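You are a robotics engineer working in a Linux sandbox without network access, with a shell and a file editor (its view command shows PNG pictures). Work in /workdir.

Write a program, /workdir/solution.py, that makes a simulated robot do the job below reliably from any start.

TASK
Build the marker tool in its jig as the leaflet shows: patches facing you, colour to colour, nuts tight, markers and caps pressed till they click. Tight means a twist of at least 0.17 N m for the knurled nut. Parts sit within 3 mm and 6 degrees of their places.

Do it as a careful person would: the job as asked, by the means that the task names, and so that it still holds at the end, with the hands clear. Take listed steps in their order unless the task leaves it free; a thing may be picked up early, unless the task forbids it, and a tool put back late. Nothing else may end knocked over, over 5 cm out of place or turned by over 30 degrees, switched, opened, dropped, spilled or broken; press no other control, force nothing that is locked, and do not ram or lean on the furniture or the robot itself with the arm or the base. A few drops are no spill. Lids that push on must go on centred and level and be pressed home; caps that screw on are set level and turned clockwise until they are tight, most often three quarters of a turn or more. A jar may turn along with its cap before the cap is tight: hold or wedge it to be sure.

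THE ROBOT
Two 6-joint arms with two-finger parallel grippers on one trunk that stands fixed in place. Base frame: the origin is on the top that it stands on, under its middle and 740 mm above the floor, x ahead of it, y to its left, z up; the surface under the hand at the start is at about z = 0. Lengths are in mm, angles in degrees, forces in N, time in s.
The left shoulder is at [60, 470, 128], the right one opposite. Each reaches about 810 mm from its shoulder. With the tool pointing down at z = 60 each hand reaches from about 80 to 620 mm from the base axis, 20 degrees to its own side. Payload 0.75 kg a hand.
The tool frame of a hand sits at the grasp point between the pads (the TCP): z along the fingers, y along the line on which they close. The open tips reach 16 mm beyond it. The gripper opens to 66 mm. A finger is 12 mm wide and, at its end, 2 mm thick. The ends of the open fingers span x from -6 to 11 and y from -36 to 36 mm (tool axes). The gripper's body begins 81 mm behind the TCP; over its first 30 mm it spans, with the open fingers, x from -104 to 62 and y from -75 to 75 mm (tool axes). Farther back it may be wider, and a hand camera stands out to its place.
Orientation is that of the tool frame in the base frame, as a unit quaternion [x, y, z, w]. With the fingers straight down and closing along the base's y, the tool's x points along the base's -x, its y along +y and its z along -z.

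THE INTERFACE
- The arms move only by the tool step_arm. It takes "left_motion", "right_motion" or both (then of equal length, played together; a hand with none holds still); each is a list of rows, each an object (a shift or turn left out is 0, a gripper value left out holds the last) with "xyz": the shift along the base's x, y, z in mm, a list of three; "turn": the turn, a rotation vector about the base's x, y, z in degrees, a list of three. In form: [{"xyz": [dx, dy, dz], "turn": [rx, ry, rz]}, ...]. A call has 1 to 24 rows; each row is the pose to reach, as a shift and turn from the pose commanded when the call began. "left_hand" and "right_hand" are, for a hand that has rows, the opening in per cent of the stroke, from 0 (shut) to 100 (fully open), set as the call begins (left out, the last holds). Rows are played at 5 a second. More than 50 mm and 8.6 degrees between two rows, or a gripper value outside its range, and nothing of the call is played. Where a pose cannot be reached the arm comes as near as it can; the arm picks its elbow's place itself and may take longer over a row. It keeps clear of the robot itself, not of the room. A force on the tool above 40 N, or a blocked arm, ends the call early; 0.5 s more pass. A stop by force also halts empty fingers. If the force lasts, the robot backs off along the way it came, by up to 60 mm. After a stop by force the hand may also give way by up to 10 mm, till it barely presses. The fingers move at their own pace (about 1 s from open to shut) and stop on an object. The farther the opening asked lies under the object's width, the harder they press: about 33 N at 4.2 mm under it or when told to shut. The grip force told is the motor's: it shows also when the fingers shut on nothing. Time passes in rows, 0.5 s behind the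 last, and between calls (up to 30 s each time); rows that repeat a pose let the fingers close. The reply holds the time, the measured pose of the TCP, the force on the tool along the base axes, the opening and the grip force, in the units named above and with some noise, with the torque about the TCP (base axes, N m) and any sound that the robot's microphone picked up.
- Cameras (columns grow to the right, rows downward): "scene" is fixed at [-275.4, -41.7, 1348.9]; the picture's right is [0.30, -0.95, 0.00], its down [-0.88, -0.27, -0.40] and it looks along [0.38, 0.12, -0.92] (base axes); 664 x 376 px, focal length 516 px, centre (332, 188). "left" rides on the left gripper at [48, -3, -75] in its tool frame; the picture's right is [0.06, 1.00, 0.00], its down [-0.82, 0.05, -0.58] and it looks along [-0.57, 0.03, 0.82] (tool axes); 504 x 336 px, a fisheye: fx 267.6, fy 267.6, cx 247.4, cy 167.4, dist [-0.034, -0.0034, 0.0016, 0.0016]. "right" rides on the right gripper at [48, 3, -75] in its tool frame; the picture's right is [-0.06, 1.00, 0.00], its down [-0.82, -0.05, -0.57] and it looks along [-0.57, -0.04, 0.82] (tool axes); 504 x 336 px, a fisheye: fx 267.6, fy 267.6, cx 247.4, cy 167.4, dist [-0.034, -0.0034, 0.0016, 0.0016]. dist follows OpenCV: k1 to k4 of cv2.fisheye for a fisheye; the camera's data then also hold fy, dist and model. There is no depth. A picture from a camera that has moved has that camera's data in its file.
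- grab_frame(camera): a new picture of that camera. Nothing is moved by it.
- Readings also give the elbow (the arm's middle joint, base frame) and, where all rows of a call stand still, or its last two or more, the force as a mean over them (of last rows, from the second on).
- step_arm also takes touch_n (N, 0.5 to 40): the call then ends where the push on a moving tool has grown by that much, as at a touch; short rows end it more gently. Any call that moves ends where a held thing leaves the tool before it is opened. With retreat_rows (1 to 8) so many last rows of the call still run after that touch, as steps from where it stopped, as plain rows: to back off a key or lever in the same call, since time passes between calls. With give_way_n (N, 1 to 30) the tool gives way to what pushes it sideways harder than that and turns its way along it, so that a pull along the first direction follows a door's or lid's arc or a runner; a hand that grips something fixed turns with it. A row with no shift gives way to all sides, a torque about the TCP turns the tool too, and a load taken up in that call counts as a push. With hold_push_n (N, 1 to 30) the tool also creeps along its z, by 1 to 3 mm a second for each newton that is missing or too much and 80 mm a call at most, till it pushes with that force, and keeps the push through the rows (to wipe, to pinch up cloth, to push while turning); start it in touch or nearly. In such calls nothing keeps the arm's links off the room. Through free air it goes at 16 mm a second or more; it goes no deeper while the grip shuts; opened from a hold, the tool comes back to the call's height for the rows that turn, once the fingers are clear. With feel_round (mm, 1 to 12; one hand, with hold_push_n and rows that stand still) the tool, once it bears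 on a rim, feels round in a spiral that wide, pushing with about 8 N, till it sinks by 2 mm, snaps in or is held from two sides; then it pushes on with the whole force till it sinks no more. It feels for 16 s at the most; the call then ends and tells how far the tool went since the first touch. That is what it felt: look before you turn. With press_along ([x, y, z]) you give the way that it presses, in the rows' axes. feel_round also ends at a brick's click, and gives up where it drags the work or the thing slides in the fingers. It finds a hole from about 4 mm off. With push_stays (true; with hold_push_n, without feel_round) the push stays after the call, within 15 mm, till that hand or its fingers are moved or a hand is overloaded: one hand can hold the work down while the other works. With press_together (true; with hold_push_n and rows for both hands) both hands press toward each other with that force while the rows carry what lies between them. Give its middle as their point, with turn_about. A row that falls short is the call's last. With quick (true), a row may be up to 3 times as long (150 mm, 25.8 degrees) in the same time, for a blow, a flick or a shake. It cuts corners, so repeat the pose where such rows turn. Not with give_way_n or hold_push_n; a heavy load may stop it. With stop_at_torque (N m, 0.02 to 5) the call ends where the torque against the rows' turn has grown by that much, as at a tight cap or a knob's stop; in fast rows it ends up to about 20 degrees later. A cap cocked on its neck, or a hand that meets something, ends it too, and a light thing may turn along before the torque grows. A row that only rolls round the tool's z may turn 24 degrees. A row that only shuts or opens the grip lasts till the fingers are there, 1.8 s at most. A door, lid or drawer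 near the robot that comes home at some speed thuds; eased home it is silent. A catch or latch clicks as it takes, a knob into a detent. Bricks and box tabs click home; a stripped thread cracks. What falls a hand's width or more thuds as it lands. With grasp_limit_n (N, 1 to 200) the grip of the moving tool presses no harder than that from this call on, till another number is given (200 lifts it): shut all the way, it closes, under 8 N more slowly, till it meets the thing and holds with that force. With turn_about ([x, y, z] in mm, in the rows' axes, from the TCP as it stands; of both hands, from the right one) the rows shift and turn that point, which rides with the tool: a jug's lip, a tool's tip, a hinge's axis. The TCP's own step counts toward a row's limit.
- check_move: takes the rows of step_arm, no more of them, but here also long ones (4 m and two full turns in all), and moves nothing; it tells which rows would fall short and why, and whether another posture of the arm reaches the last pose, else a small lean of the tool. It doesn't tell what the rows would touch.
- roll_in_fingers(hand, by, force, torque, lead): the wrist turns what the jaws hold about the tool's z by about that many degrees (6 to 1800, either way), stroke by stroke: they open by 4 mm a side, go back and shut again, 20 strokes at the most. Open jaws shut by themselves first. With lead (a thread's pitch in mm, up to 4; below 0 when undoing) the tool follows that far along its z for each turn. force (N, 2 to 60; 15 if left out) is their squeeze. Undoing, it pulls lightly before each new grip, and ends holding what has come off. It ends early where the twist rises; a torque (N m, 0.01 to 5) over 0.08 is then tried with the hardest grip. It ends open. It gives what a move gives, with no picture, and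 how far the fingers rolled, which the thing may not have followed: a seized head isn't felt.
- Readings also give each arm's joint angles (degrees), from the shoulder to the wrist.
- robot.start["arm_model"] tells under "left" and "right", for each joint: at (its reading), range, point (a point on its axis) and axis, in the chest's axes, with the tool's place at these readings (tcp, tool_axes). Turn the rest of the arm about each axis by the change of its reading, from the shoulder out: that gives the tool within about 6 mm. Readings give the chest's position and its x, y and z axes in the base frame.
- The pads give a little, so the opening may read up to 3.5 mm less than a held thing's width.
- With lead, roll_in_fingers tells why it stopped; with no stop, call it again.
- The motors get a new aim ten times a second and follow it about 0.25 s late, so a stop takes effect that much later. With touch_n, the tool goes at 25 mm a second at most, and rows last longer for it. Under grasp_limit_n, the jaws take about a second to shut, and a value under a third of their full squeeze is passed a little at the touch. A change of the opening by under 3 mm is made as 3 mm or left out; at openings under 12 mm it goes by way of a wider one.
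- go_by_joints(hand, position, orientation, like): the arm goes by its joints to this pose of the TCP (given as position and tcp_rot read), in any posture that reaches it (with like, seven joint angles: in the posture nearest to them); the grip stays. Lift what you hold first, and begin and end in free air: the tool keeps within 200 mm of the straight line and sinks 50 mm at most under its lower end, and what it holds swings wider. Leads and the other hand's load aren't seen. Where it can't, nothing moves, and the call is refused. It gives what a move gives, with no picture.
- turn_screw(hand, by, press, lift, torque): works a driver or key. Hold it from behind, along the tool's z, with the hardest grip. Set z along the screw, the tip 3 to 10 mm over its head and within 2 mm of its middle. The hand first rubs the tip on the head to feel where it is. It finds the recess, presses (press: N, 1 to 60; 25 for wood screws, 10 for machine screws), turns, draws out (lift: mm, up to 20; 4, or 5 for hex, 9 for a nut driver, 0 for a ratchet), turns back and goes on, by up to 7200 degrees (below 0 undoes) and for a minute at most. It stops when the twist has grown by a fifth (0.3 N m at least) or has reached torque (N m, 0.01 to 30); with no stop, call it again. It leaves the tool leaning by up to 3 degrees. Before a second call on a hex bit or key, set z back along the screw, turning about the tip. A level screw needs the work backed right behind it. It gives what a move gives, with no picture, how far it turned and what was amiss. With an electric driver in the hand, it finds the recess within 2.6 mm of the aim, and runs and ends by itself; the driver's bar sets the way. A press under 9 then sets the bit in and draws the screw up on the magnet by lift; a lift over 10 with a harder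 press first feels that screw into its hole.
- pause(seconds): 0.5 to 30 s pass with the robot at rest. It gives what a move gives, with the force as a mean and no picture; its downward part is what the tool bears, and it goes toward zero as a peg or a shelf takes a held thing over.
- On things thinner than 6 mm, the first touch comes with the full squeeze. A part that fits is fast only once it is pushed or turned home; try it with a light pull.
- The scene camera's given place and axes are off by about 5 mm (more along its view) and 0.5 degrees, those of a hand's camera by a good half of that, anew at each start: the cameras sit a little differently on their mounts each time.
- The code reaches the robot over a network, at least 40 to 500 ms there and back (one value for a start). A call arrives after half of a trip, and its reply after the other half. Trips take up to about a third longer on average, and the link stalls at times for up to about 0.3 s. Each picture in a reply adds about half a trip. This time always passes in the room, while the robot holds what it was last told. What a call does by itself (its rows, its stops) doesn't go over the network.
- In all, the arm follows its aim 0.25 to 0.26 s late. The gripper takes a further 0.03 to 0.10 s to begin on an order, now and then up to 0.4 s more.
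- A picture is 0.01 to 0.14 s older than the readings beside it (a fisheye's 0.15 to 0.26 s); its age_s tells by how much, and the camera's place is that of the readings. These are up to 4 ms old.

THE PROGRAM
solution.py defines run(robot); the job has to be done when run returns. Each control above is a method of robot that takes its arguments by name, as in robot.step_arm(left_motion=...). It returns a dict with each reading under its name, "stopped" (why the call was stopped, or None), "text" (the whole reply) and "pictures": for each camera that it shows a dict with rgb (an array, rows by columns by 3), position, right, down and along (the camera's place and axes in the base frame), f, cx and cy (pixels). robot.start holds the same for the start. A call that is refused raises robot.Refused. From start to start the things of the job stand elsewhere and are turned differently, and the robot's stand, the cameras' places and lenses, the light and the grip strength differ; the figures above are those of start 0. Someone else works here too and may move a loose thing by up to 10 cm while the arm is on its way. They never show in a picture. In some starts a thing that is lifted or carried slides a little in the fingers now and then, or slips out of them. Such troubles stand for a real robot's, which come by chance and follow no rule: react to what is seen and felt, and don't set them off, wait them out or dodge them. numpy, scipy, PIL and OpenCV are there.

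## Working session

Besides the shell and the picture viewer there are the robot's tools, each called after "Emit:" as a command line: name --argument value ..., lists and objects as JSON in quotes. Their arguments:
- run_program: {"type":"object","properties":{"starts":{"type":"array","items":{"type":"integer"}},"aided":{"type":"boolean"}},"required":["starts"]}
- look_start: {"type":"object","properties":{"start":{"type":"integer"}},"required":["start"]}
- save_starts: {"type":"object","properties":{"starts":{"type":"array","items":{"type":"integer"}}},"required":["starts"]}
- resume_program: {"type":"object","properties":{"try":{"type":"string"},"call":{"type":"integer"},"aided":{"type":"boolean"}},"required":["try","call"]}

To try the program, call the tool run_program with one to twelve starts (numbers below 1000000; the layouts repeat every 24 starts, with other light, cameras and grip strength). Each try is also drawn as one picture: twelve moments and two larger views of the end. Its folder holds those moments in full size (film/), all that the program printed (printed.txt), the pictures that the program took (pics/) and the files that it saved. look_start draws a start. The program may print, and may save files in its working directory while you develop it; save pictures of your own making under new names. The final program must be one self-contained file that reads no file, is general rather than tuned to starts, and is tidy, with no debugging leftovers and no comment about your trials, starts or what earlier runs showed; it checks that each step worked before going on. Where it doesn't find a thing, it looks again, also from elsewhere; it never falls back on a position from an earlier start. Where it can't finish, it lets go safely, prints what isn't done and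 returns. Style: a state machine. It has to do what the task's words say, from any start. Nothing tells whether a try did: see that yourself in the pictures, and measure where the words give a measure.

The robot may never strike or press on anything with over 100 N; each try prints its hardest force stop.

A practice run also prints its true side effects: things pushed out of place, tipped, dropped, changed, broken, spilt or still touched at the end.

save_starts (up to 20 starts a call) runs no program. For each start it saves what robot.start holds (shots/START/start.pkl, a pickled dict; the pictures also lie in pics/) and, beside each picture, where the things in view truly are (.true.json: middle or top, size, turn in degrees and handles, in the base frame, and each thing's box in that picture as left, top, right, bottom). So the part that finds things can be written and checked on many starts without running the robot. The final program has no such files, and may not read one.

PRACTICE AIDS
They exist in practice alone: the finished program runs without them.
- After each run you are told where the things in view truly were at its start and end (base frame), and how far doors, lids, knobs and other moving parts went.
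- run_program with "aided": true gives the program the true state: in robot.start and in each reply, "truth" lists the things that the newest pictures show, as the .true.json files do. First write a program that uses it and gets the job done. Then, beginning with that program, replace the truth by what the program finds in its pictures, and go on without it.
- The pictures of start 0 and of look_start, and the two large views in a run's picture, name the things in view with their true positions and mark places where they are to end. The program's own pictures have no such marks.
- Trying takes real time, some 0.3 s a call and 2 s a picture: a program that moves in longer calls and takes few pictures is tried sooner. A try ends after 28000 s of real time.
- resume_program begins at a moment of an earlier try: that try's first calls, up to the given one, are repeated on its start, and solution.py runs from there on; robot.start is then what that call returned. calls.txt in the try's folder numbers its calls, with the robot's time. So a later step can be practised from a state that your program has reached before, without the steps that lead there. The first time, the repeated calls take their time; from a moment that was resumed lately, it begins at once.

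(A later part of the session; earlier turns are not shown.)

```bash
cd /workdir; cat src/c_view.py src/d_shapes.py src/e_fit.py src/f_parts.py
```

```text
# ------------------------------------------------------------------ pictures

class View:
    """A picture of a hand's fisheye camera, with the camera's true pose."""

    def __init__(self, arm, picture):
        self.arm, self.width, self.rgb = arm, arm.width, picture["rgb"]
        self.f, self.centre = picture["f"], np.array([picture["cx"], picture["cy"]])
        self.dist = np.asarray(picture["dist"], float)
        u, _, vt = np.linalg.svd(np.c_[picture["right"], picture["down"], picture["along"]])
        self.told = pose(picture["position"], u @ vt) @ inverse(arm.mount)
        self.near = arm.q.copy()
        arm.reading_bias.append(place(inverse(arm.read), self.told[:3, 3]))
        self.q = self.T = self.tool = None
        self.cache = {}
        self.locate()

    def locate(self):
        self.q = self.arm.refine(self.near, self.told @ pose(-np.median(self.arm.reading_bias, axis=0)))
        self.set_pose(self.arm.camera(self.q))

    def set_pose(self, T):
        self.T, self.tool = T, T @ inverse(self.arm.true_mount())

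    @property
    def eye(self):
        return self.T[:3, 3]

    def stretch(self, theta):
        t2, k = theta * theta, self.dist
        return 1 + t2 * (k[0] + t2 * (k[1] + t2 * (k[2] + t2 * k[3])))

    def pixels(self, local):
        """Where points given in the camera's axes show."""
        r = np.hypot(local[..., 0], local[..., 1]) + 1e-9
        theta = np.minimum(np.arctan2(r, local[..., 2]), 1.6)
        return self.centre + local[..., :2] * (self.f * theta * self.stretch(theta) / r)[..., None]

    def project(self, points):
        return self.pixels((np.asarray(points, float) - self.eye) @ self.T[:3, :3])

    def local_rays(self, uv):
        xy = (np.asarray(uv, float) - self.centre) / self.f
        r = np.hypot(xy[..., 0], xy[..., 1]) + 1e-12
        theta = r
        for _ in range(5):
            theta = r / self.stretch(theta)
        return np.concatenate([xy * (np.sin(theta) / r)[..., None], np.cos(theta)[..., None]], -1)

    def rays(self, uv):
        return self.local_rays(uv) @ self.T[:3, :3].T

    def on_level(self, uv, z):
        rays = self.rays(uv)
        return self.eye + rays * ((z - self.eye[2]) / np.minimum(rays[..., 2], -1e-3))[..., None]

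    def lens_mask(self):
        v, u = np.indices(self.rgb.shape[:2])
        return np.hypot(u - self.centre[0], v - self.centre[1]) < 1.03 * self.f


def sample(image, uv, interpolation=cv2.INTER_LINEAR):
    """An image's values at any array of pixel places; zero outside it."""
    flat = np.asarray(uv, np.float32).reshape(-1, 2)
    count = len(flat)
    flat = np.concatenate([flat, np.zeros((1024 - count % 1024, 2), np.float32)]).reshape(-1, 1024, 2)
    values = cv2.remap(image, flat, None, interpolation)
    return values.reshape((-1,) + image.shape[2:])[:count].reshape(np.shape(uv)[:-1] + image.shape[2:])


# --------------------------------------------------------------- calibration

FIX_SPREAD = np.array([1.0, 0.6, 0.8, 2, 2, 2.5, 3, 3, 3, 0.3, 0.3, 0.1, 4, 4, 3])
VIEW_SPREAD = np.array([0.35, 0.35, 0.35, 0.08, 0.08, 0.08])


def find_features(views):
    """Each view's SIFT features, leaving out the fingers, which are dark in all views."""
    sift, found = cv2.SIFT_create(nfeatures=1100, contrastThreshold=0.01), []
    for view in views:
        same = np.array([v.rgb.max(2) for v in views if v.arm is view.arm])
        light = np.percentile(same, 80, axis=0)
        mask = cv2.erode((light > 0.5 * np.percentile(light, 80)).astype(np.uint8), np.ones((9, 9)))
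        keys, marks = sift.detectAndCompute(cv2.cvtColor(view.rgb, cv2.COLOR_RGB2GRAY), mask)
        found.append((np.array([k.pt for k in keys]) - 0.25, np.sqrt(marks / marks.sum(1, keepdims=True))))
    return found


def match_pair(a, b, features_a, features_b, slack):
    """Pairs of features that look alike and whose rays meet, within slack radians, over the bench."""
    rays_a, rays_b, base = a.rays(features_a[0]), b.rays(features_b[0]), b.eye - a.eye
    alike = features_a[1] @ features_b[1].T
    if slack < 0.02:
        alike = np.where(np.abs(unit(np.cross(base, rays_a)) @ rays_b.T) < 2 * slack, alike, 0.0)
    i, j = np.arange(len(alike)), alike.argmax(1)
    second, best = np.sqrt(np.maximum(2 - 2 * np.partition(alike, -2, axis=1)[:, -2:], 0)).T
    keep = (best < 0.8 * second) & (best < 0.45) & (alike.argmax(0)[j] == i)
    i, j = i[keep], j[keep]
    normal = np.cross(rays_a[i], rays_b[j])
    sine = np.linalg.norm(normal, axis=1) + 1e-9
    far_a, far_b = ((np.cross(base, r) * normal).sum(1) / sine ** 2 for r in (rays_b[j], rays_a[i]))
    height = a.eye[2] + far_a * rays_a[i, 2]
    keep = ((np.minimum(far_a, far_b) > 100) & (far_a < 900) & (np.abs(height - 120) < 160 + 600 * slack)
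            & (np.abs(normal @ base) / sine < slack * np.maximum(far_a, far_b)))
    return i[keep], j[keep]


def link_tracks(views, features, slack):
    """Rows of (view, track, u, v) for the features that several views share."""
    parent = {}

    def root(key):
        while parent.setdefault(key, key) != key:
            key = parent[key]
        return key

    for m, n in itertools.combinations(range(len(views)), 2):
        for i, j in zip(*match_pair(views[m], views[n], features[m], features[n], slack)):
            parent[root((m, i))] = root((n, j))
    tracks = {}
    for key in list(parent):
        tracks.setdefault(root(key), []).append(key)
    tracks = [t for t in tracks.values() if len(t) > 2 and len({m for m, _ in t}) == len(t)]
    return np.array([(m, k, *features[m][0][i]) for k, t in enumerate(tracks) for m, i in t])


def adjust_bundle(arms, views, seen, scales):
    """Fits the arms' corrections to the tracks. Returns the well seen points."""
    which, track, uv = seen[:, 0].astype(int), seen[:, 1].astype(int), seen[:, 2:]
    count, points_count, lens = len(views), track.max() + 1, views[0]
    size = 15 * len(arms) + 6 * count
    spread = np.r_[np.tile(FIX_SPREAD, len(arms)), np.tile(VIEW_SPREAD, count)]
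    own, points = np.zeros((count, 6)), None
    for scale in scales:
        poses = np.array([twisted(v.arm.camera(v.q), t) for v, t in zip(views, own)])
        R, eye = poses[which, :3, :3], poses[which, :3, 3]
        if points is None:
            rays = np.einsum("nij,nj->ni", R, lens.local_rays(uv))
            across = np.eye(3) - rays[:, :, None] * rays[:, None]
            A, b = np.zeros((points_count, 3, 3)) + 1e-6 * np.eye(3), np.zeros((points_count, 3))
            np.add.at(A, track, across)
            np.add.at(b, track, np.einsum("nij,nj->ni", across, eye))
            points = np.linalg.solve(A, b[..., None])[..., 0]
        reach = points[track] - eye
        local = np.einsum("nji,nj->ni", R, reach)
        error = lens.pixels(local) - uv
        by_point = np.stack([(lens.pixels(local + 1e-3 * R[:, k]) - uv - error) * 1e3 for k in range(3)], -1)
        by_view = np.concatenate([-by_point, np.radians(np.cross(by_point, reach[:, None]))], -1)
        weight = 4 / scale ** 2 / (1 + (error ** 2).sum(1) / scale ** 2) ** 2
        weigh = lambda A, B: weight[:, None, None] * (A.transpose(0, 2, 1) @ B)
        U, V = np.zeros((count, 6, 6)), np.zeros((points_count, 3, 3)) + 1e-5 * np.eye(3)
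        W = np.zeros((count, points_count, 6, 3))
        pull_view, pull_point = np.zeros((count, 6, 1)), np.zeros((points_count, 3, 1))
        np.add.at(U, which, weigh(by_view, by_view))
        np.add.at(V, track, weigh(by_point, by_point))
        np.add.at(pull_view, which, weigh(by_view, error[..., None]))
        np.add.at(pull_point, track, weigh(by_point, error[..., None]))
        W[which, track] = weigh(by_view, by_point)
        V = np.linalg.inv(V)
        Y = (W @ V).transpose(0, 2, 1, 3).reshape(6 * count, -1)
        W = W.transpose(0, 2, 1, 3).reshape(6 * count, -1)
        S, chain = -Y @ W.T, np.c_[np.zeros((6 * count, size - 6 * count)), np.eye(6 * count)]
        for n, view in enumerate(views):
            rows, first = slice(6 * n, 6 * n + 6), 15 * arms.index(view.arm)
            S[rows, rows] += U[n]
            chain[rows, first:first + 15] = view.arm.camera_jacobian(view.q)
        now = np.concatenate([arm.fix for arm in arms] + [own.ravel()])
        step = -np.linalg.solve(chain.T @ S @ chain + np.diag(spread ** -2.0),
                                chain.T @ (pull_view.ravel() - Y @ pull_point.ravel()) + now / spread ** 2)
        points -= (V @ (pull_point + (W.T @ (chain @ step)).reshape(-1, 3, 1)))[..., 0]
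        for n, arm in enumerate(arms):
            arm.fix += step[15 * n:15 * n + 15]
        own += step[15 * len(arms):].reshape(-1, 6)
    for view, twist in zip(views, own):
        view.set_pose(twisted(view.arm.camera(view.q), twist))
    good = np.hypot(*error.T) < 1.2
    print(len(seen), good.sum(), np.bincount(which[good], minlength=count), np.sqrt((own ** 2).mean(0)).round(2))  # DEV
    return points[np.bincount(track[good], minlength=points_count) > 2]


def calibrate(arms, views):
    """Finds both arms' corrections from views of the bench. Returns points of the scene."""
    for view in views:
        view.locate()
    features = find_features(views)
    adjust_bundle(arms, views, link_tracks(views, features, 0.1), [24] * 2 + [12] * 2 + [6] * 3 + [3] * 3 + [1.5] * 3)
    return adjust_bundle(arms, views, link_tracks(views, features, 0.008), [3] * 2 + [1.5] * 3 + [1.0] * 3)


# -------------------------------------------------------------------- shapes

EDGE_STEP = 1.0


def stroke(a, b):
    """Points and directions along a straight edge."""
    a, b = np.array(a, float), np.array(b, float)
    count = max(1, round(norm(b - a) / EDGE_STEP))
    return np.c_[a + (b - a) * ((np.arange(count) + 0.5) / count)[:, None], np.tile(unit(b - a), (count, 1))]


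def ring(z, r, x=0.0, y=0.0):
    a = np.linspace(0, 2 * np.pi, max(12, round(2 * np.pi * r / EDGE_STEP)), endpoint=False)
    return np.c_[x + r * np.cos(a), y + r * np.sin(a), z + 0 * a, -np.sin(a), np.cos(a), 0 * a]


def outline(*corners):
    return np.vstack([stroke(a, b) for a, b in zip(corners, corners[1:] + corners[:1])])


def box_edges(x0, x1, y0, y1, z0, z1):
    corners = [(x0, y0), (x1, y0), (x1, y1), (x0, y1)]
    return np.vstack([outline(*[(x, y, z) for x, y in corners]) for z in (z0, z1)]
                     + [stroke((x, y, z0), (x, y, z1)) for x, y in corners])


class Shape:
    """Boxes (x0, x1, y0, y1, z0, z1), cylinders (x, y, z0, z1, r) and further edges drawn on them."""

    def __init__(self, boxes=(), rounds=(), marks=(), clear=False):
        self.boxes = np.array(boxes, float).reshape(-1, 3, 2)
        self.rounds = np.array(rounds, float).reshape(-1, 5)
        self.clear = clear
        edges = [box_edges(*b) for b in boxes] + [ring(z, r, x, y) for x, y, z0, z1, r in rounds for z in (z0, z1)]
        edges = np.vstack(edges)
        side = unit(np.cross(edges[:, 3:], np.where(np.abs(edges[:, 5:]) > 0.5, EX, EZ)))
        up = np.cross(edges[:, 3:], side)
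        inside = sum(self.distance(edges[:, :3] + 0.2 * (a * side + b * up)) < 0 for a in (-1, 1) for b in (-1, 1))
        self.edges = np.vstack([edges[(inside % 2 == 1) & (not clear)]] + list(marks))
        self.middle = (edges[:, :3].min(0) + edges[:, :3].max(0)) / 2
        self.radius = np.linalg.norm(edges[:, :3] - self.middle, axis=1).max()
        self.hull = edges[inside < 4][::5, :3]
        self.rims = edges[::3, :3]

    def distance(self, points):
        """Signed distance of points from the solid."""
        p, parts = points[..., None, :], []
        if len(self.boxes):
            out = np.maximum(self.boxes[..., 0] - p, p - self.boxes[..., 1])
            parts.append(np.sqrt((np.maximum(out, 0) ** 2).sum(-1)) + np.minimum(out.max(-1), 0))
        if len(self.rounds):
            x, y, z0, z1, r = self.rounds.T
            a, b = np.hypot(p[..., 0] - x, p[..., 1] - y) - r, np.maximum(z0 - p[..., 2], p[..., 2] - z1)
            parts.append(np.hypot(np.maximum(a, 0), np.maximum(b, 0)) + np.minimum(np.maximum(a, b), 0))
        return np.concatenate(parts, -1).min(-1)

    def hides(self, eye, points, margin=-0.3):
        """Whether the solid, grown by a margin, stands between an eye and each point."""
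        hidden = np.zeros(len(points), bool)
        if self.clear:
            return hidden
        d = (points - eye + 1e-7)[:, None]
        if len(self.boxes):
            a, b = (self.boxes[..., 0] - margin - eye) / d, (self.boxes[..., 1] + margin - eye) / d
            first, last = np.minimum(a, b).max(-1), np.maximum(a, b).min(-1)
            hidden |= ((first < last) & (first < 1) & (last > 0)).any(1)
        if len(self.rounds):
            x, y, z0, z1, r = self.rounds.T
            ex, ey, dx, dy, dz = eye[0] - x, eye[1] - y, d[..., 0], d[..., 1], d[..., 2]
            dd = dx * dx + dy * dy
            mid = -(ex * dx + ey * dy) / dd
            half = np.sqrt(np.maximum(mid * mid - (ex * ex + ey * ey - (r + margin) ** 2) / dd, 0))
            a, b = (z0 - margin - eye[2]) / dz, (z1 + margin - eye[2]) / dz
            first, last = np.maximum(mid - half, np.minimum(a, b)), np.minimum(mid + half, np.maximum(a, b))
            hidden |= ((first < last) & (first < 1) & (last > 0)).any(1)
        return hidden

    def seen_edges(self, eye, stride=1):
        """The edges and the outlines of the cylinders that an eye can see."""
        edges = [self.edges]
        for x, y, z0, z1, r in self.rounds:
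            far, toward = math.hypot(eye[0] - x, eye[1] - y), math.atan2(eye[1] - y, eye[0] - x)
            for a in (toward + math.acos(r / far), toward - math.acos(r / far)) if far > 1.5 * r else ():
                edges.append(stroke(*[(x + r * math.cos(a), y + r * math.sin(a), z) for z in (z0, z1)]))
        edges = np.vstack(edges)[::stride]
        return edges[~self.hides(eye, edges[:, :3])]


def turned_shape(*steps, marks=()):
    """A part turned about its z axis, from steps (z0, z1, r)."""
    return Shape(rounds=[(0, 0, *step) for step in steps], marks=marks)


class Thing:
    def __init__(self, kind, shape, T=None, colour=None):
        self.kind, self.shape, self.T, self.colour = kind, shape, T, colour

    def __str__(self):
        return f"{self.colour} {self.kind}" if self.colour else self.kind

    @property
    def middle(self):
        return place(self.T, self.shape.middle)

    @property
    def axis(self):
        return self.T[:3, 2]

    def distance(self, points):
        return self.shape.distance(place(inverse(self.T), points))

    def hides(self, eye, points, margin=1.0):
        back = inverse(self.T)
        return self.shape.hides(place(back, eye), place(back, points), margin)


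# The hand, in the tool's axes. A finger's sections: z, x from, x to, inner face, outer face.
FINGER = np.array([[15.5, -2.5, 9, 0, 2], [-30, -20, 21, 1.5, 22], [-55, -30, 30, 3, 24], [-80, -22, 22, 3, 24]])
HAND_BALLS = np.array([(x, y, -94, 19) for x in (-18, 12) for y in range(-60, 61, 20)]
                      + [(50, 0, -79, 14), (-86, 0, -108, 29), (-66, 0, -110, 29), (0, 0, -125, 34),
                         (0, -22, -160, 40), (0, 22, -160, 40), (0, 0, -200, 48)], float)


def finger_points(width, heights, across=(0, 0.5, 1)):
    """Points on both fingers' faces."""
    x0, x1, inner, outer = (np.interp(-np.asarray(heights), -FINGER[:, 0], FINGER[:, k]) for k in (1, 2, 3, 4))
    return np.array([np.vstack([np.c_[x0 + t * (x1 - x0), side * (width / 2 + face), heights]
                                for t in across for face in (inner, outer)]) for side in (-1, 1)])


# ------------------------------------------------------------- fitting edges

def open_mask(view):
    """The pixels that show neither the fingers nor the lens's rim."""
    if "open" not in view.cache:
        mask = view.lens_mask().astype(np.uint8)
        back = inverse(view.arm.true_mount())
        for finger in finger_points(view.width, np.linspace(15.5, -68, 20), (0, 0.5, 1)):
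            uv = view.pixels(place(back, finger))
            for a in range(19):
                cv2.fillConvexPoly(mask, cv2.convexHull(np.vstack([uv[a::20], uv[a + 1::20]]).astype(np.int32)), 0)
        view.cache["open"] = cv2.erode(mask, np.ones((7, 7)), borderType=cv2.BORDER_CONSTANT, borderValue=0)
    return view.cache["open"]


def in_sight(view, points, others=(), margin=1.0):
    """Where points show in a view, and which of them nothing hides."""
    uv = view.project(points)
    seen = sample(open_mask(view), uv, cv2.INTER_NEAREST) > 0
    for other in others:
        if seen.any() and lies_between(other, view.eye, points[seen]):
            seen[seen] = ~other.hides(view.eye, points[seen], margin)
    return uv, seen


def lies_between(thing, eye, points):
    reach, to = points - eye, thing.middle - eye
    along = np.clip(reach @ to / (reach ** 2).sum(1), 0, 1)
    return ((reach * along[:, None] - to) ** 2).sum(1).min() < (thing.shape.radius + 3) ** 2


def edge_map(view, blur=0.0):
    """How strong an edge each pixel has, in units of the grain, as a vector of twice its direction."""
    if ("edges", 0.0) not in view.cache:
        rgb = view.rgb.astype(np.float32)
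        grey = rgb.mean(2, keepdims=True)
        image = cv2.GaussianBlur(grey + 1.6 * (rgb - grey), (0, 0), 0.7)
        gx, gy = cv2.Scharr(image, -1, 1, 0), cv2.Scharr(image, -1, 0, 1)
        field = np.dstack([(gx * gx - gy * gy).sum(2), 2 * (gx * gy).sum(2)])
        grain = np.percentile(np.hypot(field[..., 0], field[..., 1])[open_mask(view) > 0], 35)
        view.cache["edges", 0.0] = field / np.float32(grain)
    if ("edges", blur) not in view.cache:
        field = cv2.GaussianBlur(view.cache["edges", 0.0], (0, 0), 0.8)
        field *= (open_mask(view) / (np.hypot(field[..., 0], field[..., 1]) + 8))[..., None]
        view.cache["edges", blur] = cv2.GaussianBlur(field, (0, 0), blur)
    return view.cache["edges", blur]


def edge_samples(view, shape, T, others=(), spacing=2.5):
    """A shape's visible edge points: where they are, where they show, and the normals there."""
    eye = place(inverse(T), view.eye)
    edges = shape.seen_edges(eye, max(1, int(spacing * norm(eye - shape.middle) / view.f / EDGE_STEP)))
    points = place(T, edges[:, :3])
    uv, seen = in_sight(view, points, others)
    points, uv = points[seen], uv[seen]
    along = view.project(points + 0.1 * edges[seen, 3:] @ T[:3, :3].T) - uv
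    long = np.hypot(*along.T) > 0.03 * view.f / norm(eye - shape.middle)
    return points[long], uv[long], unit(along[long, ::-1] * (1, -1))


def across(field, uv, normals):
    """The strength of the edges at uv that lie across the normals."""
    values = sample(field, uv)
    nx, ny = normals[..., 0], normals[..., 1]
    return values[..., 0] * (nx * nx - ny * ny) + values[..., 1] * 2 * nx * ny


def nearest_edges(view, uv, normals, reach, wire=False):
    """For each sample, the distance along its normal to the likeliest edge, and how clear that is."""
    steps = np.arange(-math.ceil(2 * reach) - 2, math.ceil(2 * reach) + 3.0)
    places = uv[:, None] + steps[:, None] * normals[:, None]
    along = normals[:, None, ::-1] * (1.0, -1.0)
    strength = np.maximum(sum(across(edge_map(view), places + k * along, normals[:, None]) for k in (-1, 0, 1)) / 3, 0)
    if wire:
        strength = ndimage.gaussian_filter1d(strength, 1.3, axis=1)
    strength = np.sqrt(strength) * sample(open_mask(view), places, cv2.INTER_NEAREST)
    before, here, after = strength[:, :-2], strength[:, 1:-1], strength[:, 2:]
    peak = (here >= before) & (here > after)
    offset = steps[1:-1] + np.clip(0.5 * (after - before) / np.maximum(2 * here - before - after, 1e-6), -0.5, 0.5)
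    clear = peak * here ** 2 / (here ** 2 + 10) * (0.5 + 0.5 * here / (here.max(1, keepdims=True) + 1e-6))
    best = (np.arange(len(uv)), (clear * np.exp(-0.5 * (offset / reach) ** 2)).argmax(1))
    return offset[best], clear[best]


def fit_edges(shape, T, views, spread, others=(), reaches=(4, 3, 2, 1.5, 1, 1), axes=None, about=None):
    """Moves a shape from T until its edges lie on those of the views.

    spread is how far T may be off: shift and turn about the given axes.
    Returns the pose, and the share of its edges that were found.
    """
    axes = np.kron(np.eye(2), np.eye(3) if axes is None else axes)
    about = place(T, shape.middle if about is None else about)
    first, moved, share = T, np.zeros(6), 0.0
    for reach in reaches:
        A, b = np.diag(np.asarray(spread, float) ** -2), -moved / np.square(spread)
        found = count = 0
        for view in views:
            points, uv, normals = edge_samples(view, shape, T, others)
            if len(points) < 4:
                continue
            offset, clear = nearest_edges(view, uv, normals, reach, shape.clear)
            shift = np.stack([((view.project(points + 0.01 * e) - uv) * normals).sum(1) * 100 for e in np.eye(3)], 1)
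            J = np.c_[shift, np.radians(np.cross(points - about - axes[:3, :3] @ moved[:3], shift))] @ axes
            weight = clear / (1 + (offset / reach) ** 2) ** 2
            weight *= 2 / reach / (1 + weight.sum() / 150)
            A += J.T @ (J * weight[:, None])
            b += J.T @ (weight * offset)
            found, count = found + (clear * np.exp(-0.5 * (offset / 0.9) ** 2)).sum(), count + len(points)
        moved += np.linalg.solve(A, b)
        T, share = twisted(first, axes @ moved, about), found / (count + 10)
    return T, share


# --------------------------------------------------------------------- parts

COLOURS = ("orange", "purple", "teal")
ROUND = ("spring", "plunger", "nut", "marker", "cap")
BORES, STUDS = (-30.0, 0.0, 30.0), (-66.0, 66.0)
HOUSING_TOP, PLATE_TOP, SEAT = 80.0, 90.0, 10.0


def jig_shape():
    boxes = [(-109.5, 109.5, -44, 44, 0, 10)]
    for side in (-1, 1):
        span = lambda a, b: sorted((side * a, side * b))
        boxes += [(*span(56, 85), -23.8, 23.8, 10, 74.7), (*span(78.3, 85), -23.8, 23.8, 74.7, 84.5),
                  (*span(56, 78.3), -23.8, -17.4, 74.7, 84.5), (*span(56, 78.3), 17.4, 23.8, 74.7, 84.5)]
    return Shape(boxes, marks=[ring(10, 4.7, x, y) for x in (-98, 98) for y in (-33, 33)])


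def patch(x):
    return outline(*[(x + dx, -17, z) for dx, z in ((-11.4, 51.3), (11.4, 51.3), (11.4, 75.7), (-11.4, 75.7))])


SHAPES = {
    "jig": jig_shape(),
    "marker rack": Shape([(-85, 85, -85, 25, 0, 8.5), (-75, 75, -16, 16, 8.5, 40.5)],
                         [(x, -62, 8.5, 23.5, 4.9) for x in (-52, 0, 52)]),
    "plate rack": Shape([(-90, 90, -90.5, 28.6, 0, 8), (-49, -42, -23, 23, 8, 16), (42, 49, -23, 23, 8, 16)],
                        [(x, -62.6, 8, 20.3, 6.4) for x in (-55, 0, 55)]),
    "housing": Shape([(-78, 78, -17, 17, 64.7, 80), (-46.5, 46.5, -17, 17, 8.3, 64.7)],
                     [(0, 0, 0, 3, 30)] + [(x, 0, 80, 98, 2.3) for x in STUDS],
                     [ring(80, 11.25, x) for x in BORES] + [patch(x) for x in BORES]),
    "plate": Shape([(-78, 78, -17, 17, 0, 10)], (),
                   [ring(10, 10.2, x) for x in BORES] + [ring(10, 3.5, x) for x in STUDS]),
    "spring": Shape(rounds=[(0, 0, 0, 30, 10.2)], marks=[ring(0, 10.2), ring(30, 10.2)], clear=True),
    "plunger": turned_shape((2, 34.5, 10.95), (34.5, 50, 9), marks=[ring(50, 6.1)]),
    "nut": turned_shape((4, 16, 11.6), marks=[ring(16, 3.2)]),
    "marker": turned_shape((0, 84.5, 5.7), (84.5, 86.3, 7), (86.3, 107.6, 5), (107.6, 117, 2.5), (117, 122, 1.8)),
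    "cap": turned_shape((0, 48.8, 7.6), marks=[ring(0, 5.8)]),
}
```

```bash
cd /workdir; cat src/g_room.py src/h_find.py
```

```text
# ------------------------------------------------------------- keeping clear

FINGER_STATIONS = np.array([15.5, 10, 4, -3, -11, -20, -30, -42, -55, -72])
STRAYS = 40.0
FOOT_ZONE = turned_shape((0, 86, 115))


def body_balls(arm, q, width):
    """Balls (x, y, z, radius) that cover an arm with its hand. The fingers are points and come first."""
    T, points, axes = arm.chain(q + arm.fix[:6])
    fingers = finger_points(width, FINGER_STATIONS).reshape(-1, 3)
    hand = np.vstack([np.c_[fingers, np.zeros(len(fingers))], HAND_BALLS])
    hand[:, :3] = place(T, hand[:, :3])
    shoulder, elbow, wrist = points[1:4]
    corner = shoulder + turn(-axes[1] * 11.31) @ (elbow - shoulder) * 0.98
    links = [(*(elbow + t * (wrist - elbow)), 36) for t in np.linspace(0.1, 0.9, 6)]
    links += [(*(p + side * 33 * axes[1]), 24) for p in (corner, elbow) for side in (-1, 1)]
    return np.vstack([hand, links]) + np.r_[arm.fix[12:], 0]


def guard_gap(arm, q, width):
    """How far the hand is from the zone round its arm's foot that the robot, going by its readings, keeps out of."""
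    if norm((arm.nominal(q)[:3, 3] - arm.shoulder)[:2]) > 300:
        return math.inf
    balls = body_balls(arm, q - arm.fix[:6], width)
    return (FOOT_ZONE.distance(balls[:, :3] - arm.fix[12:] - arm.shoulder * (1, 1, 0)) - balls[:, 3]).min()


def fixed_things():
    """The robot's pole and the arms' feet."""
    foot = turned_shape((0, 22, 112), (22, 150, 66))
    return [Thing("pole", turned_shape((0, 900, 52)), pose()),
            Thing("foot", foot, pose((60, 470, 0))), Thing("foot", foot, pose((60, -470, 0)))]


class Room:
    """What the hands have to keep clear of."""

    def __init__(self):
        self.things = fixed_things()
        self.wall = 595.0

    def standing(self, *skip):
        return [t for t in self.things if t.T is not None and t not in skip]

    def gaps(self, balls, skip=()):
        """Each ball's distance from the nearest thing, up to 40 mm."""
        centres, radii = balls[:, :3], balls[:, 3]
        gaps = np.minimum(self.wall - centres[:, 1] - radii, 40.0)
        things = self.standing(*skip)
        middles, sizes = np.array([t.middle for t in things]), np.array([t.shape.radius for t in things])
        near = np.linalg.norm(centres - middles[:, None], axis=2) < sizes[:, None] + radii + 40
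        for thing, which in zip(things, near):
            if which.any():
                gaps[which] = np.minimum(gaps[which], thing.distance(centres[which]) - radii[which])
        return gaps

    def clearance(self, arm, q, width):
        """How far an arm and its load are from everything, and from the layer where strays may lie."""
        balls = body_balls(arm, q, width)
        if arm.load is not None:
            hull = place(arm.tool(q) @ arm.hold, arm.load.shape.hull)
            balls = np.vstack([balls, np.c_[hull, np.zeros(len(hull))]])
        return min(self.gaps(balls, [arm.load]).min(), (balls[:, 2] - balls[:, 3]).min() - STRAYS, guard_gap(arm, q, width))

    def leg_is_free(self, arm, a, b, width, needs):
        """Whether the joints can go straight from a to b. needs gives the room wanted at a point."""
        ends = arm.tool(a)[:3, 3], arm.tool(b)[:3, 3]
        count = math.ceil(max(norm(ends[0] - ends[1]) / 18, np.abs(b - a).max() / 5, 1))
        for i in sorted(range(1, count + 1), key=lambda i: -(i & -i)):
            q = a + (b - a) * i / count
            if self.clearance(arm, q, width) < needs(q):
                return False
        return True

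    def way(self, arm, goal, width):
        """Joint readings that lead to the goal through free air, or None."""
        start = arm.q
        ends = [(arm.tool(q), self.clearance(arm, q, width)) for q in (start, goal)]

        def needs(q):
            at = arm.tool(q)[:3, 3]
            return min([18.0] + [room - 2 + 0.12 * norm(at - T[:3, 3]) for T, room in ends])

        def detours(q):
            T = arm.tool(q)
            out = unit((T[:3, 3] - arm.shoulder) * (1, 1, 0))
            for up, away in ((50, 0), (110, 0), (60, 60), (60, -60), (170, 0), (130, 110), (130, -110), (0, 90)):
                new = arm.solve(shifted(T, up * EZ + away * out), q)
                if new is not None and self.clearance(arm, new, width) >= needs(new):
                    yield new

        known = {}

        def free(a, b):
            key = a.tobytes() + b.tobytes()
            if key not in known:
                known[key] = self.leg_is_free(arm, a, b, width, needs)
            return known[key]

        if free(start, goal):
            return [goal]
        firsts = [q for q in detours(start) if free(start, q)]
        lasts = [q for q in detours(goal) if free(q, goal)]
        middles = list(detours((start + goal) / 2))
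        middles += [np.r_[max(q[0], 20), -5, 85, 0, 90, q[5]] for q in (start, goal, (start + goal) / 2)]
        ways = [[q] for q in firsts + lasts + middles] + [[a, b] for a in firsts for b in lasts]
        ways += [[a, m, b] for a in firsts[:2] for m in middles[-3:] for b in lasts[:2]]
        length = lambda way: np.abs(np.diff([start, *way, goal], axis=0)[:, :5]).sum() + 15 * len(way)
        for way in sorted(ways, key=length):
            if all(free(a, b) for a, b in zip([start] + way, way + [goal])):
                return way + [goal]
        return None


# ------------------------------------------------------------ finding things

BENCH = (0.0, 620.0, -290.0, 660.0)


class Chart:
    """A grid over a part of the bench, onto which the views are laid at a chosen height."""

    def __init__(self, views, bounds=BENCH, step=2.0):
        self.views, self.step = views, step
        self.xy = np.stack(np.meshgrid(np.arange(*bounds[:2], step), np.arange(*bounds[2:], step), indexing="ij"), -1)
        self.fields = {}

    def points(self, z):
        return np.dstack([self.xy, z + np.zeros(self.xy.shape[:2])])

    def laid(self, z, others=()):
        """For each view, its pixel under each cell, and how much it counts there."""
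        points = self.points(z)
        for view in self.views:
            weight = np.clip((560 - np.linalg.norm(points - view.eye, axis=-1)) / 260, 0, 1)
            uv = np.zeros(self.xy.shape, np.float32)
            uv[weight > 0], seen = in_sight(view, points[weight > 0], others)
            weight[weight > 0] *= seen
            yield view, uv, weight.astype(np.float32)

    def edges(self, z):
        """The edges at a height, as vectors of twice their direction."""
        if z not in self.fields:
            total, count = 0.0, 0.7
            for view, uv, weight in self.laid(z):
                image = np.log(cv2.GaussianBlur(sample(view.rgb, uv).astype(np.float32), (0, 0), 0.7) + 12)
                gx, gy = (cv2.Sobel(image, -1, *order) / 8 for order in ((0, 1), (1, 0)))
                field = np.dstack([(gx * gx - gy * gy).sum(2), 2 * (gx * gy).sum(2)])
                weight = cv2.erode(weight, np.ones((5, 5)))
                total += field * (weight / (np.hypot(field[..., 0], field[..., 1]) + 0.004))[..., None]
                count += weight
            self.fields[z] = cv2.GaussianBlur(total / count[..., None], (0, 0), 0.8)
        return self.fields[z]

    def peaks(self, score, count, apart):
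        """The cells of the best scores that lie some way apart."""
        score, found = score.copy(), []
        for _ in range(count):
            cell = np.unravel_index(score.argmax(), score.shape)
            found.append(cell)
            score[np.linalg.norm(self.xy - self.xy[cell], axis=-1) < apart] = -np.inf
        return found

    def likely_poses(self, shape, base, levels, yaws, count=3):
        """Upright poses at which a shape's level edges best match those of the chart."""
        half, scores = int(shape.radius / self.step + norm(shape.middle[:2]) / self.step) + 2, []
        for yaw in yaws:
            score = 0.0
            for level in levels:
                edges = shape.edges[(np.abs(shape.edges[:, 2] - level) < 0.1) & (np.abs(shape.edges[:, 5]) < 0.1)]
                at = np.rint(edges[:, :3] @ about(2, yaw).T / self.step).astype(int) + half
                twice = 2 * (np.arctan2(edges[:, 4], edges[:, 3]) + math.radians(yaw + 90))
                for k, part in enumerate((np.cos(twice), np.sin(twice))):
                    kernel = np.zeros((2 * half + 1,) * 2, np.float32)
                    np.add.at(kernel, (at[:, 0], at[:, 1]), part)
                    score += cv2.filter2D(self.edges(base + level)[..., k], -1, kernel, borderType=cv2.BORDER_CONSTANT)
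            scores.append(score)
        best = np.argmax(scores, axis=0)
        return [flat_pose(*self.xy[c], base, yaws[best[c]]) for c in self.peaks(np.max(scores, axis=0), count, 25)]


def nearest_views(views, point, count=7, others=()):
    """The closest views that have a point in sight."""
    around = point + np.array([(0, 0, 0), (25, 0, 0), (-25, 0, 0), (0, 25, 0), (0, -25, 0)])
    seeing = [v for v in views if norm(v.eye - point) < 520 and in_sight(v, around, others)[1].sum() > 1]
    return sorted(seeing, key=lambda v: norm(v.eye - point))[:count]


LEVELS = {"jig": (10, 84.5), "marker rack": (8.5, 40.5), "plate rack": (8,), "housing": (80,), "plate": (10,)}


def find_big(kind, chart, others, bases=(0.0,), yaws=range(0, 360, 4)):
    """The best pose of an upright thing with straight edges, and the share of its edges found."""
    shape, fits = SHAPES[kind], []
    for base in bases:
        for T in chart.likely_poses(shape, base, LEVELS[kind], yaws):
            views = nearest_views(chart.views, place(T, shape.middle))
            for turned in (T, T @ flat_pose(0, 0, 0, 180)) if kind in ("housing", "plate rack") else (T,):
                turned = shifted(turned, place(T, shape.middle) - place(turned, shape.middle))
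                fits.append(fit_edges(shape, turned, views, (4, 4, 4, 1, 1, 3), others))
    return max(fits, key=lambda fit: fit[1])


# Colours are log(R / G), log(B / G), counted from a neutral grey.
HUES = {"orange": (0.64, -0.77), "purple": (0.44, 0.9), "teal": (-1.0, 0.05)}
MAT_COLOUR = np.array([-0.18, 0.15])


def chroma(view):
    if "chroma" not in view.cache:
        light = np.log(cv2.GaussianBlur(view.rgb.astype(np.float32), (0, 0), 0.8) + 3)
        view.cache["chroma"] = light[..., ::2] - light[..., 1:2]
    return view.cache["chroma"] - view.arm.cast


def balance_colours(arm, views):
    """Takes a camera's colour cast from the mat, which fills most of the bench."""
    points, arm.cast = Chart([], (80, 460, -200, 560), 12).points(0).reshape(-1, 3), np.zeros(2, np.float32)
    seen = [sample(chroma(v), uv[ok]) for v in views if v.arm is arm for uv, ok in [in_sight(v, points)]]
    arm.cast = (np.median(np.vstack(seen), axis=0) - MAT_COLOUR).astype(np.float32)


def evidence(view, colour):
    """From 0 to 1, how much each pixel looks like a colour or, with none, like a spring's thin wire."""
    if ("evidence", colour) not in view.cache:
        if colour:
            a, b = HUES[colour]
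            along, off = chroma(view) @ np.float32((a, b)), np.abs(chroma(view) @ np.float32((-b, a)))
            value = (along - 1.1 * np.maximum(off - 0.08, 0) - 0.22) / 0.2
        else:
            smooth = cv2.GaussianBlur(view.rgb, (0, 0), 0.8).astype(np.float32)
            plain = cv2.GaussianBlur(cv2.medianBlur(view.rgb, 9), (0, 0), 0.8).astype(np.float32)
            fine = cv2.GaussianBlur(np.linalg.norm(smooth - plain, axis=2), (0, 0), 0.8)
            value = np.maximum(fine / np.median(fine[open_mask(view) > 0]) - 1.3, 0) / 4
            value = cv2.morphologyEx(value, cv2.MORPH_CLOSE, cv2.getStructuringElement(cv2.MORPH_ELLIPSE, (5, 5)))
        view.cache["evidence", colour] = np.clip(value, 0, 1 if colour else 9).astype(np.float32)
    return view.cache["evidence", colour]


def own_evidence(view, thing, colour):
    """A mask of the pixels where a known thing itself shows a colour or fine lines."""
    mask = np.zeros(view.rgb.shape[:2], np.uint8)
    if thing.kind == "housing" or thing.kind in ROUND and colour in (None, thing.colour):
        points = patch(BORES[COLOURS.index(colour)])[:, :3] if colour and thing.kind == "housing" else thing.shape.rims
        hull = cv2.convexHull(view.project(place(thing.T, points)).astype(np.int32))
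        cv2.polylines(cv2.fillConvexPoly(mask, hull, 1), [hull], True, 1, 5)
    elif colour is None:
        for u, v in edge_samples(view, thing.shape, thing.T, spacing=2)[1]:
            cv2.circle(mask, (round(u), round(v)), 3, 1, -1)
    return mask > 0


def unexplained(view, colour, others):
    """The pixels where the known things give no evidence of their own."""
    mask = open_mask(view) > 0
    for thing in others:
        if thing.kind in SHAPES and angle_between(thing.middle - view.eye, view.T[:3, 2]) < 85:
            key = "own", thing.kind, thing.T.tobytes(), colour
            if key not in view.cache:
                view.cache[key] = np.nonzero(own_evidence(view, thing, colour))
            mask[view.cache[key]] = False
    return mask.astype(np.float32)


BORE_RINGS = np.array([ring(z, 8)[::3, :3] for z in (0, 30)])


class Blob:
    """The evidence for a small part round one place, against which its outline is tried."""

    def __init__(self, views, colour, others, point, size):
        self.layers = []
        for view in views:
            far = norm(point - view.eye)
            grid = np.stack(np.meshgrid(np.arange(0, 504, 4), np.arange(0, 336, 4)), -1) + 1.5
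            off = np.linalg.norm(grid - view.project(point), axis=-1)
            near = off < 1.3 * size * view.f / far + 6
            seen = near.astype(np.float32)
            seen[near] = in_sight(view, view.eye + view.rays(grid[near]) * (far - 16), others)[1]
            seen = (cv2.resize(seen, view.rgb.shape[1::-1]) > 0.7) * unexplained(view, colour, others)
            value = evidence(view, colour)
            if colour is None:
                core = cv2.resize((off < 11 * view.f / far).astype(np.float32), view.rgb.shape[1::-1]) * seen > 0.5
                value = np.minimum(value / max(np.percentile(value[core], 40), 0.5), 1) if core.any() else value
            both = np.dstack([((2.6 if colour else 2) * value - 1) * seen, seen]) * (far / view.f) ** 2
            self.layers.append((view, np.cumsum(both, axis=1, dtype=np.float32)))

    def score(self, shape, T):
        hollow = self.measure(place(T, BORE_RINGS), True) if shape.clear else (0, 0)
        return self.measure(place(T, shape.rims))[0] - hollow[0]

    def measure(self, points, through=False):
        """The evidence inside the points' outline (or through two rings), less that against, and the area seen."""
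        total = np.zeros(2)
        for view, sums in self.layers:
            uv = view.project(points).astype(np.float32)
            if through:
                area, uv = cv2.intersectConvexConvex(*map(cv2.convexHull, uv))
                if area < 4:
                    continue
            hull = cv2.convexHull(uv)[:, 0]
            hull = np.vstack([hull, hull[:1]])
            run = np.r_[0, np.cumsum(np.hypot(*np.diff(hull, axis=0).T))]
            at = np.linspace(0, run[-1], 161)
            u, v = np.interp(at, run, hull[:, 0]), np.interp(at, run, hull[:, 1])
            total += (v[2::2] - v[:-2:2]) @ sample(sums, np.c_[np.clip(u[1::2] - 0.5, 0, 503), v[1::2]])
        return total

    def climb(self, shape, T, moves, scales=(3, 1.5, 0.7)):
        """Moves a pose by the given twists while its score grows."""
        best = self.score(shape, T)
        for scale in scales:
            for _ in range(5):
                before = best
                for move in np.vstack([moves, -moves]):
                    new = twisted(T, scale * move, place(T, shape.middle))
                    score = self.score(shape, new)
                    if score > best:
                        T, best = new, score
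                if best == before:
                    break
        return T, best

    def contrast(self, shape, T):
        """How much more evidence there is inside the outline than round it, from 0 to about 1."""
        points = place(T, shape.rims)
        middle = place(T, shape.middle)
        inner, outer = self.measure(points), self.measure(points + 9 * unit(points - middle))
        around = (outer[0] - inner[0] - 50) / (outer[1] - inner[1] + 100)
        if shape.clear:
            inner -= self.measure(place(T, BORE_RINGS), True)
        return (min(inner[0] / (inner[1] + 100), 1) - around) / 2


def support(things, xy):
    """The height of what a small part would rest on."""
    points = np.concatenate([xy, np.full(np.shape(xy)[:-1] + (1,), 4.0)], -1)
    height = np.zeros(points.shape[:-1])
    for thing in things:
        if thing.kind in ("jig", "marker rack", "plate rack"):
            height = np.where(thing.distance(points) < 1, thing.shape.boxes[0, 2, 1], height)
    return height


def is_lying(T):
    return abs(T[2, 2]) < 0.7


def lying_pose(shape, point, yaw):
    """A round part lying on a point with its z axis along a heading."""
    R = np.c_[-EZ, heading(yaw + 90), heading(yaw)]
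    return pose(point + EZ * shape.rounds[:, 4].max() - R @ shape.middle, R)


SLIDES, SPIN = np.eye(6)[:2], np.eye(6)[5:] * 3


def refit(thing, views, others, slack=3.0):
    """A resting part's pose as the views show it, and how sure it is that it is there (above 0.4: it is)."""
    shape, lying = thing.shape, is_lying(thing.T)
    if thing.kind == "spring":
        blob = Blob(views, None, others, thing.middle, 45)
        T, _ = blob.climb(shape, thing.T, np.vstack([SLIDES, SPIN]) if lying else SLIDES, (2, 1, 0.4))
        return T, blob.contrast(shape, T)
    tilt = 4.0 if lying else 0.5
    T, share = fit_edges(shape, thing.T, views, (slack, slack, 1.5, tilt, tilt, slack), others, (6, 4, 3, 2, 1.5, 1, 1))
    if thing.kind == "nut":
        return T, min(share * 1.3, nut_likeness(T, views, others))
    return T, min(share * 1.3, colour_shown(thing, T, views, others) if thing.colour else 1)


def best_reading(views, kinds, colour, others, point):
    """The part, standing or lying, that best explains the views round a point, and how sure that is."""
    blob, tried = Blob(views, colour, others, point + 12 * EZ, 70), []
    for kind in kinds:
        shape = SHAPES[kind]
        lying = [lying_pose(shape, point, yaw) for yaw in range(0, 180 if len(shape.rounds) == 1 else 360, 15)]
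        for T, moves in ((pose(point), SLIDES), (max(lying, key=lambda T: blob.score(shape, T)), [*SLIDES, *SPIN])):
            T, score = blob.climb(shape, T, np.array(moves), (4, 2, 1))
            tried.append([Thing(kind, shape, T, colour), blob.contrast(shape, T), score])
    most = max(score for _, _, score in tried)
    for reading in tried:
        if colour and reading[1] > 0.4 and reading[2] > 0.6 * most:
            reading[0].T, reading[1] = refit(reading[0], views, others)
        elif colour:
            reading[1] = 0.0
    return max(tried, key=lambda reading: max(reading[1], 0) * reading[2])[:2]


def find_blobs(chart, kinds, colour, others, count):
    """Things of some kinds where a colour, or wire, stands out; each with its contrast, the best first."""
    floor = support(others, chart.xy)
    total, weights = 0.0, 0.0
    for view, uv, weight in chart.laid(floor + 10, others):
        weight = weight * sample(unexplained(view, colour, others), uv, cv2.INTER_NEAREST)
        spread = lambda image: cv2.GaussianBlur(image, (0, 0), (3 if colour else 5) / chart.step)
        total = total + spread(sample(np.minimum(evidence(view, colour), 1), uv) * weight)
        weights = weights + spread(weight)
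    score = total / (weights + 0.5) * (np.min([t.distance(chart.points(floor + 10)) for t in others], axis=0) > 4)
    found = []
    for cell in chart.peaks(score, count, 20):
        point = np.r_[chart.xy[cell], floor[cell]]
        if score[cell] > 0.2 and all(thing.distance(point + 10 * EZ) > 6 for thing, _ in found):
            thing, contrast = best_reading(nearest_views(chart.views, point + 10 * EZ, 6, others), kinds, colour, others, point)
            if all(norm(thing.middle - other.middle) > 14 for other, _ in found):
                found.append((thing, contrast))
    return sorted(found, key=lambda reading: -reading[1])


def nut_likeness(T, views, others):
    """Near 1 where the views show a grey disc with a dark hole in it."""
    disc, values = place(T, ring(16, 7.5)[::4, :3]), []
    for view in views:
        uv, seen = in_sight(view, np.vstack([place(T, (0, 0, 16)), disc]), others)
        if seen.all():
            light, tint = sample(view.rgb, uv).mean(1), np.median(sample(chroma(view), uv[1:]), axis=0)
            values.append(min(3 * (1 - light[0] / np.percentile(light[1:], 20)), 1) * (norm(tint) < 0.15))
    return sum(values) / (len(values) + 0.3)


def find_nuts(chart, others):
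    """Nuts standing on the bench or on a base, each with how likely it is, the best first."""
    shape, found = SHAPES["nut"], []
    for base in (0.0, 10.0):
        for T in chart.likely_poses(shape, base, (16,), (0,), 12):
            if abs(support(others, T[:2, 3]) - base) < 3 and min(t.distance(place(T, (0, 0, 12))) for t in others) > 4:
                views = nearest_views(chart.views, T[:3, 3], 6, others)
                T, share = fit_edges(shape, T, views, (3, 3, 1.5, 0.1, 0.1, 0.1), others, (3, 2, 1.5, 1))
                found.append((Thing("nut", shape, T), nut_likeness(T, views, others) * min(share / 0.4, 1)))
    return sorted(found, key=lambda reading: -reading[1])


def patches_match(T, views, others):
    """How well the housing's patches show where they would be at the pose T."""
    points, total = place(T, [(x, -17.5, 64) for x in BORES]), 0.0
    for view in views:
        uv, seen = in_sight(view, points, [*others, Thing("housing", SHAPES["housing"], T)], -0.3)
        total += seen @ [2 * sample(evidence(view, colour), at[None])[0] - 1 for colour, at in zip(COLOURS, uv)]
    return total


def find_leaflet(bench, points, views, others):
    """The leaflet leans back behind the jig; its print gives most of the scene's points."""
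    points = place(inverse(bench), points)
    x, y, z = points[(points[:, 0] > 200) & (points[:, 2] > 5) & (np.abs(points[:, 1]) < 240)].T
    A, usual = np.c_[np.ones(len(x)), y, z], np.array([248, 0, 0.58])
    plane, firm = usual, np.diag([0.01, 400, 25])
    for scale in (20, 10, 5, 3, 2, 2):
        weighted = A.T / (1 + ((x - A @ plane) / scale) ** 2) ** 2
        plane = np.linalg.solve(weighted @ A + firm, weighted @ x + firm @ usual)
    R = about(2, -math.degrees(math.atan(plane[1]))) @ about(1, math.degrees(math.atan(plane[2])))
    sheet, T = Shape([(0, 1, -210, 210, 0, 297)]), bench @ pose((plane[0], 0, 0), R)
    views = sorted(views, key=lambda view: -len(edge_samples(view, sheet, T)[0]))[:6]
    T, _ = max((fit_edges(sheet, T @ pose((0, side, 0)), views, (1, 8, 4, 0.3, 0.3, 0.3), others, (5, 3, 1.5), T[:3, :3])
                for side in range(-40, 41, 10)), key=lambda fit: fit[1])
    return Thing("leaflet", Shape([(0, 160, -216, 216, 0, 305), (-12, 0, -216, 216, -14, 8)]), T)


def open_end_lead(thing, views, others):
    """Above 0 where the hole of a cap or plunger shows at the end at which its pose has it."""
    top, lead = thing.shape.rounds[:, 3].max(), 0.0
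    for z, out, hollow in ((0, -1, thing.kind == "cap"), (top, 1, thing.kind != "cap")):
        for view in views:
            toward = place(inverse(thing.T), view.eye) - (0, 0, z)
            facing, side = out * unit(toward)[2], unit(toward * (1, 1, 0)) * 7
            points = [(0, 0, z)] + [(*(about(2, a) @ side)[:2], z - out * 5) for a in (-40, 0, 40)]
            uv, seen = in_sight(view, place(thing.T, points), others)
            if facing > 0.25 and seen.all():
                light = np.log(sample(view.rgb, uv).max(1) + 3.0)
                dark = np.clip((light[1:].min() - light[0] - 0.4) / 0.25, -1, 1)
                lead += (dark if hollow else -dark) * facing * (200 / norm(toward)) ** 2
    return lead


def end_for_end(thing):
    return thing.T @ twisted(pose(), np.r_[0, 0, 0, 180, 0, 0], thing.shape.middle)


def colour_shown(thing, T, views, others):
    """The share of a round part's coloured body that shows its colour, were it at the pose T."""
    z0, z1 = thing.shape.rounds[0, 2:4]
    points, values = place(T, np.linspace(z0 + 4, z1 - 4, 12)[:, None] * EZ), []
    for view in nearest_views(views, points[-1], 6, others):
        uv, seen = in_sight(view, points, others, 3.0)
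        values += list(sample(evidence(view, thing.colour), uv[seen]))
    return sum(values) / (len(values) + 1)
```

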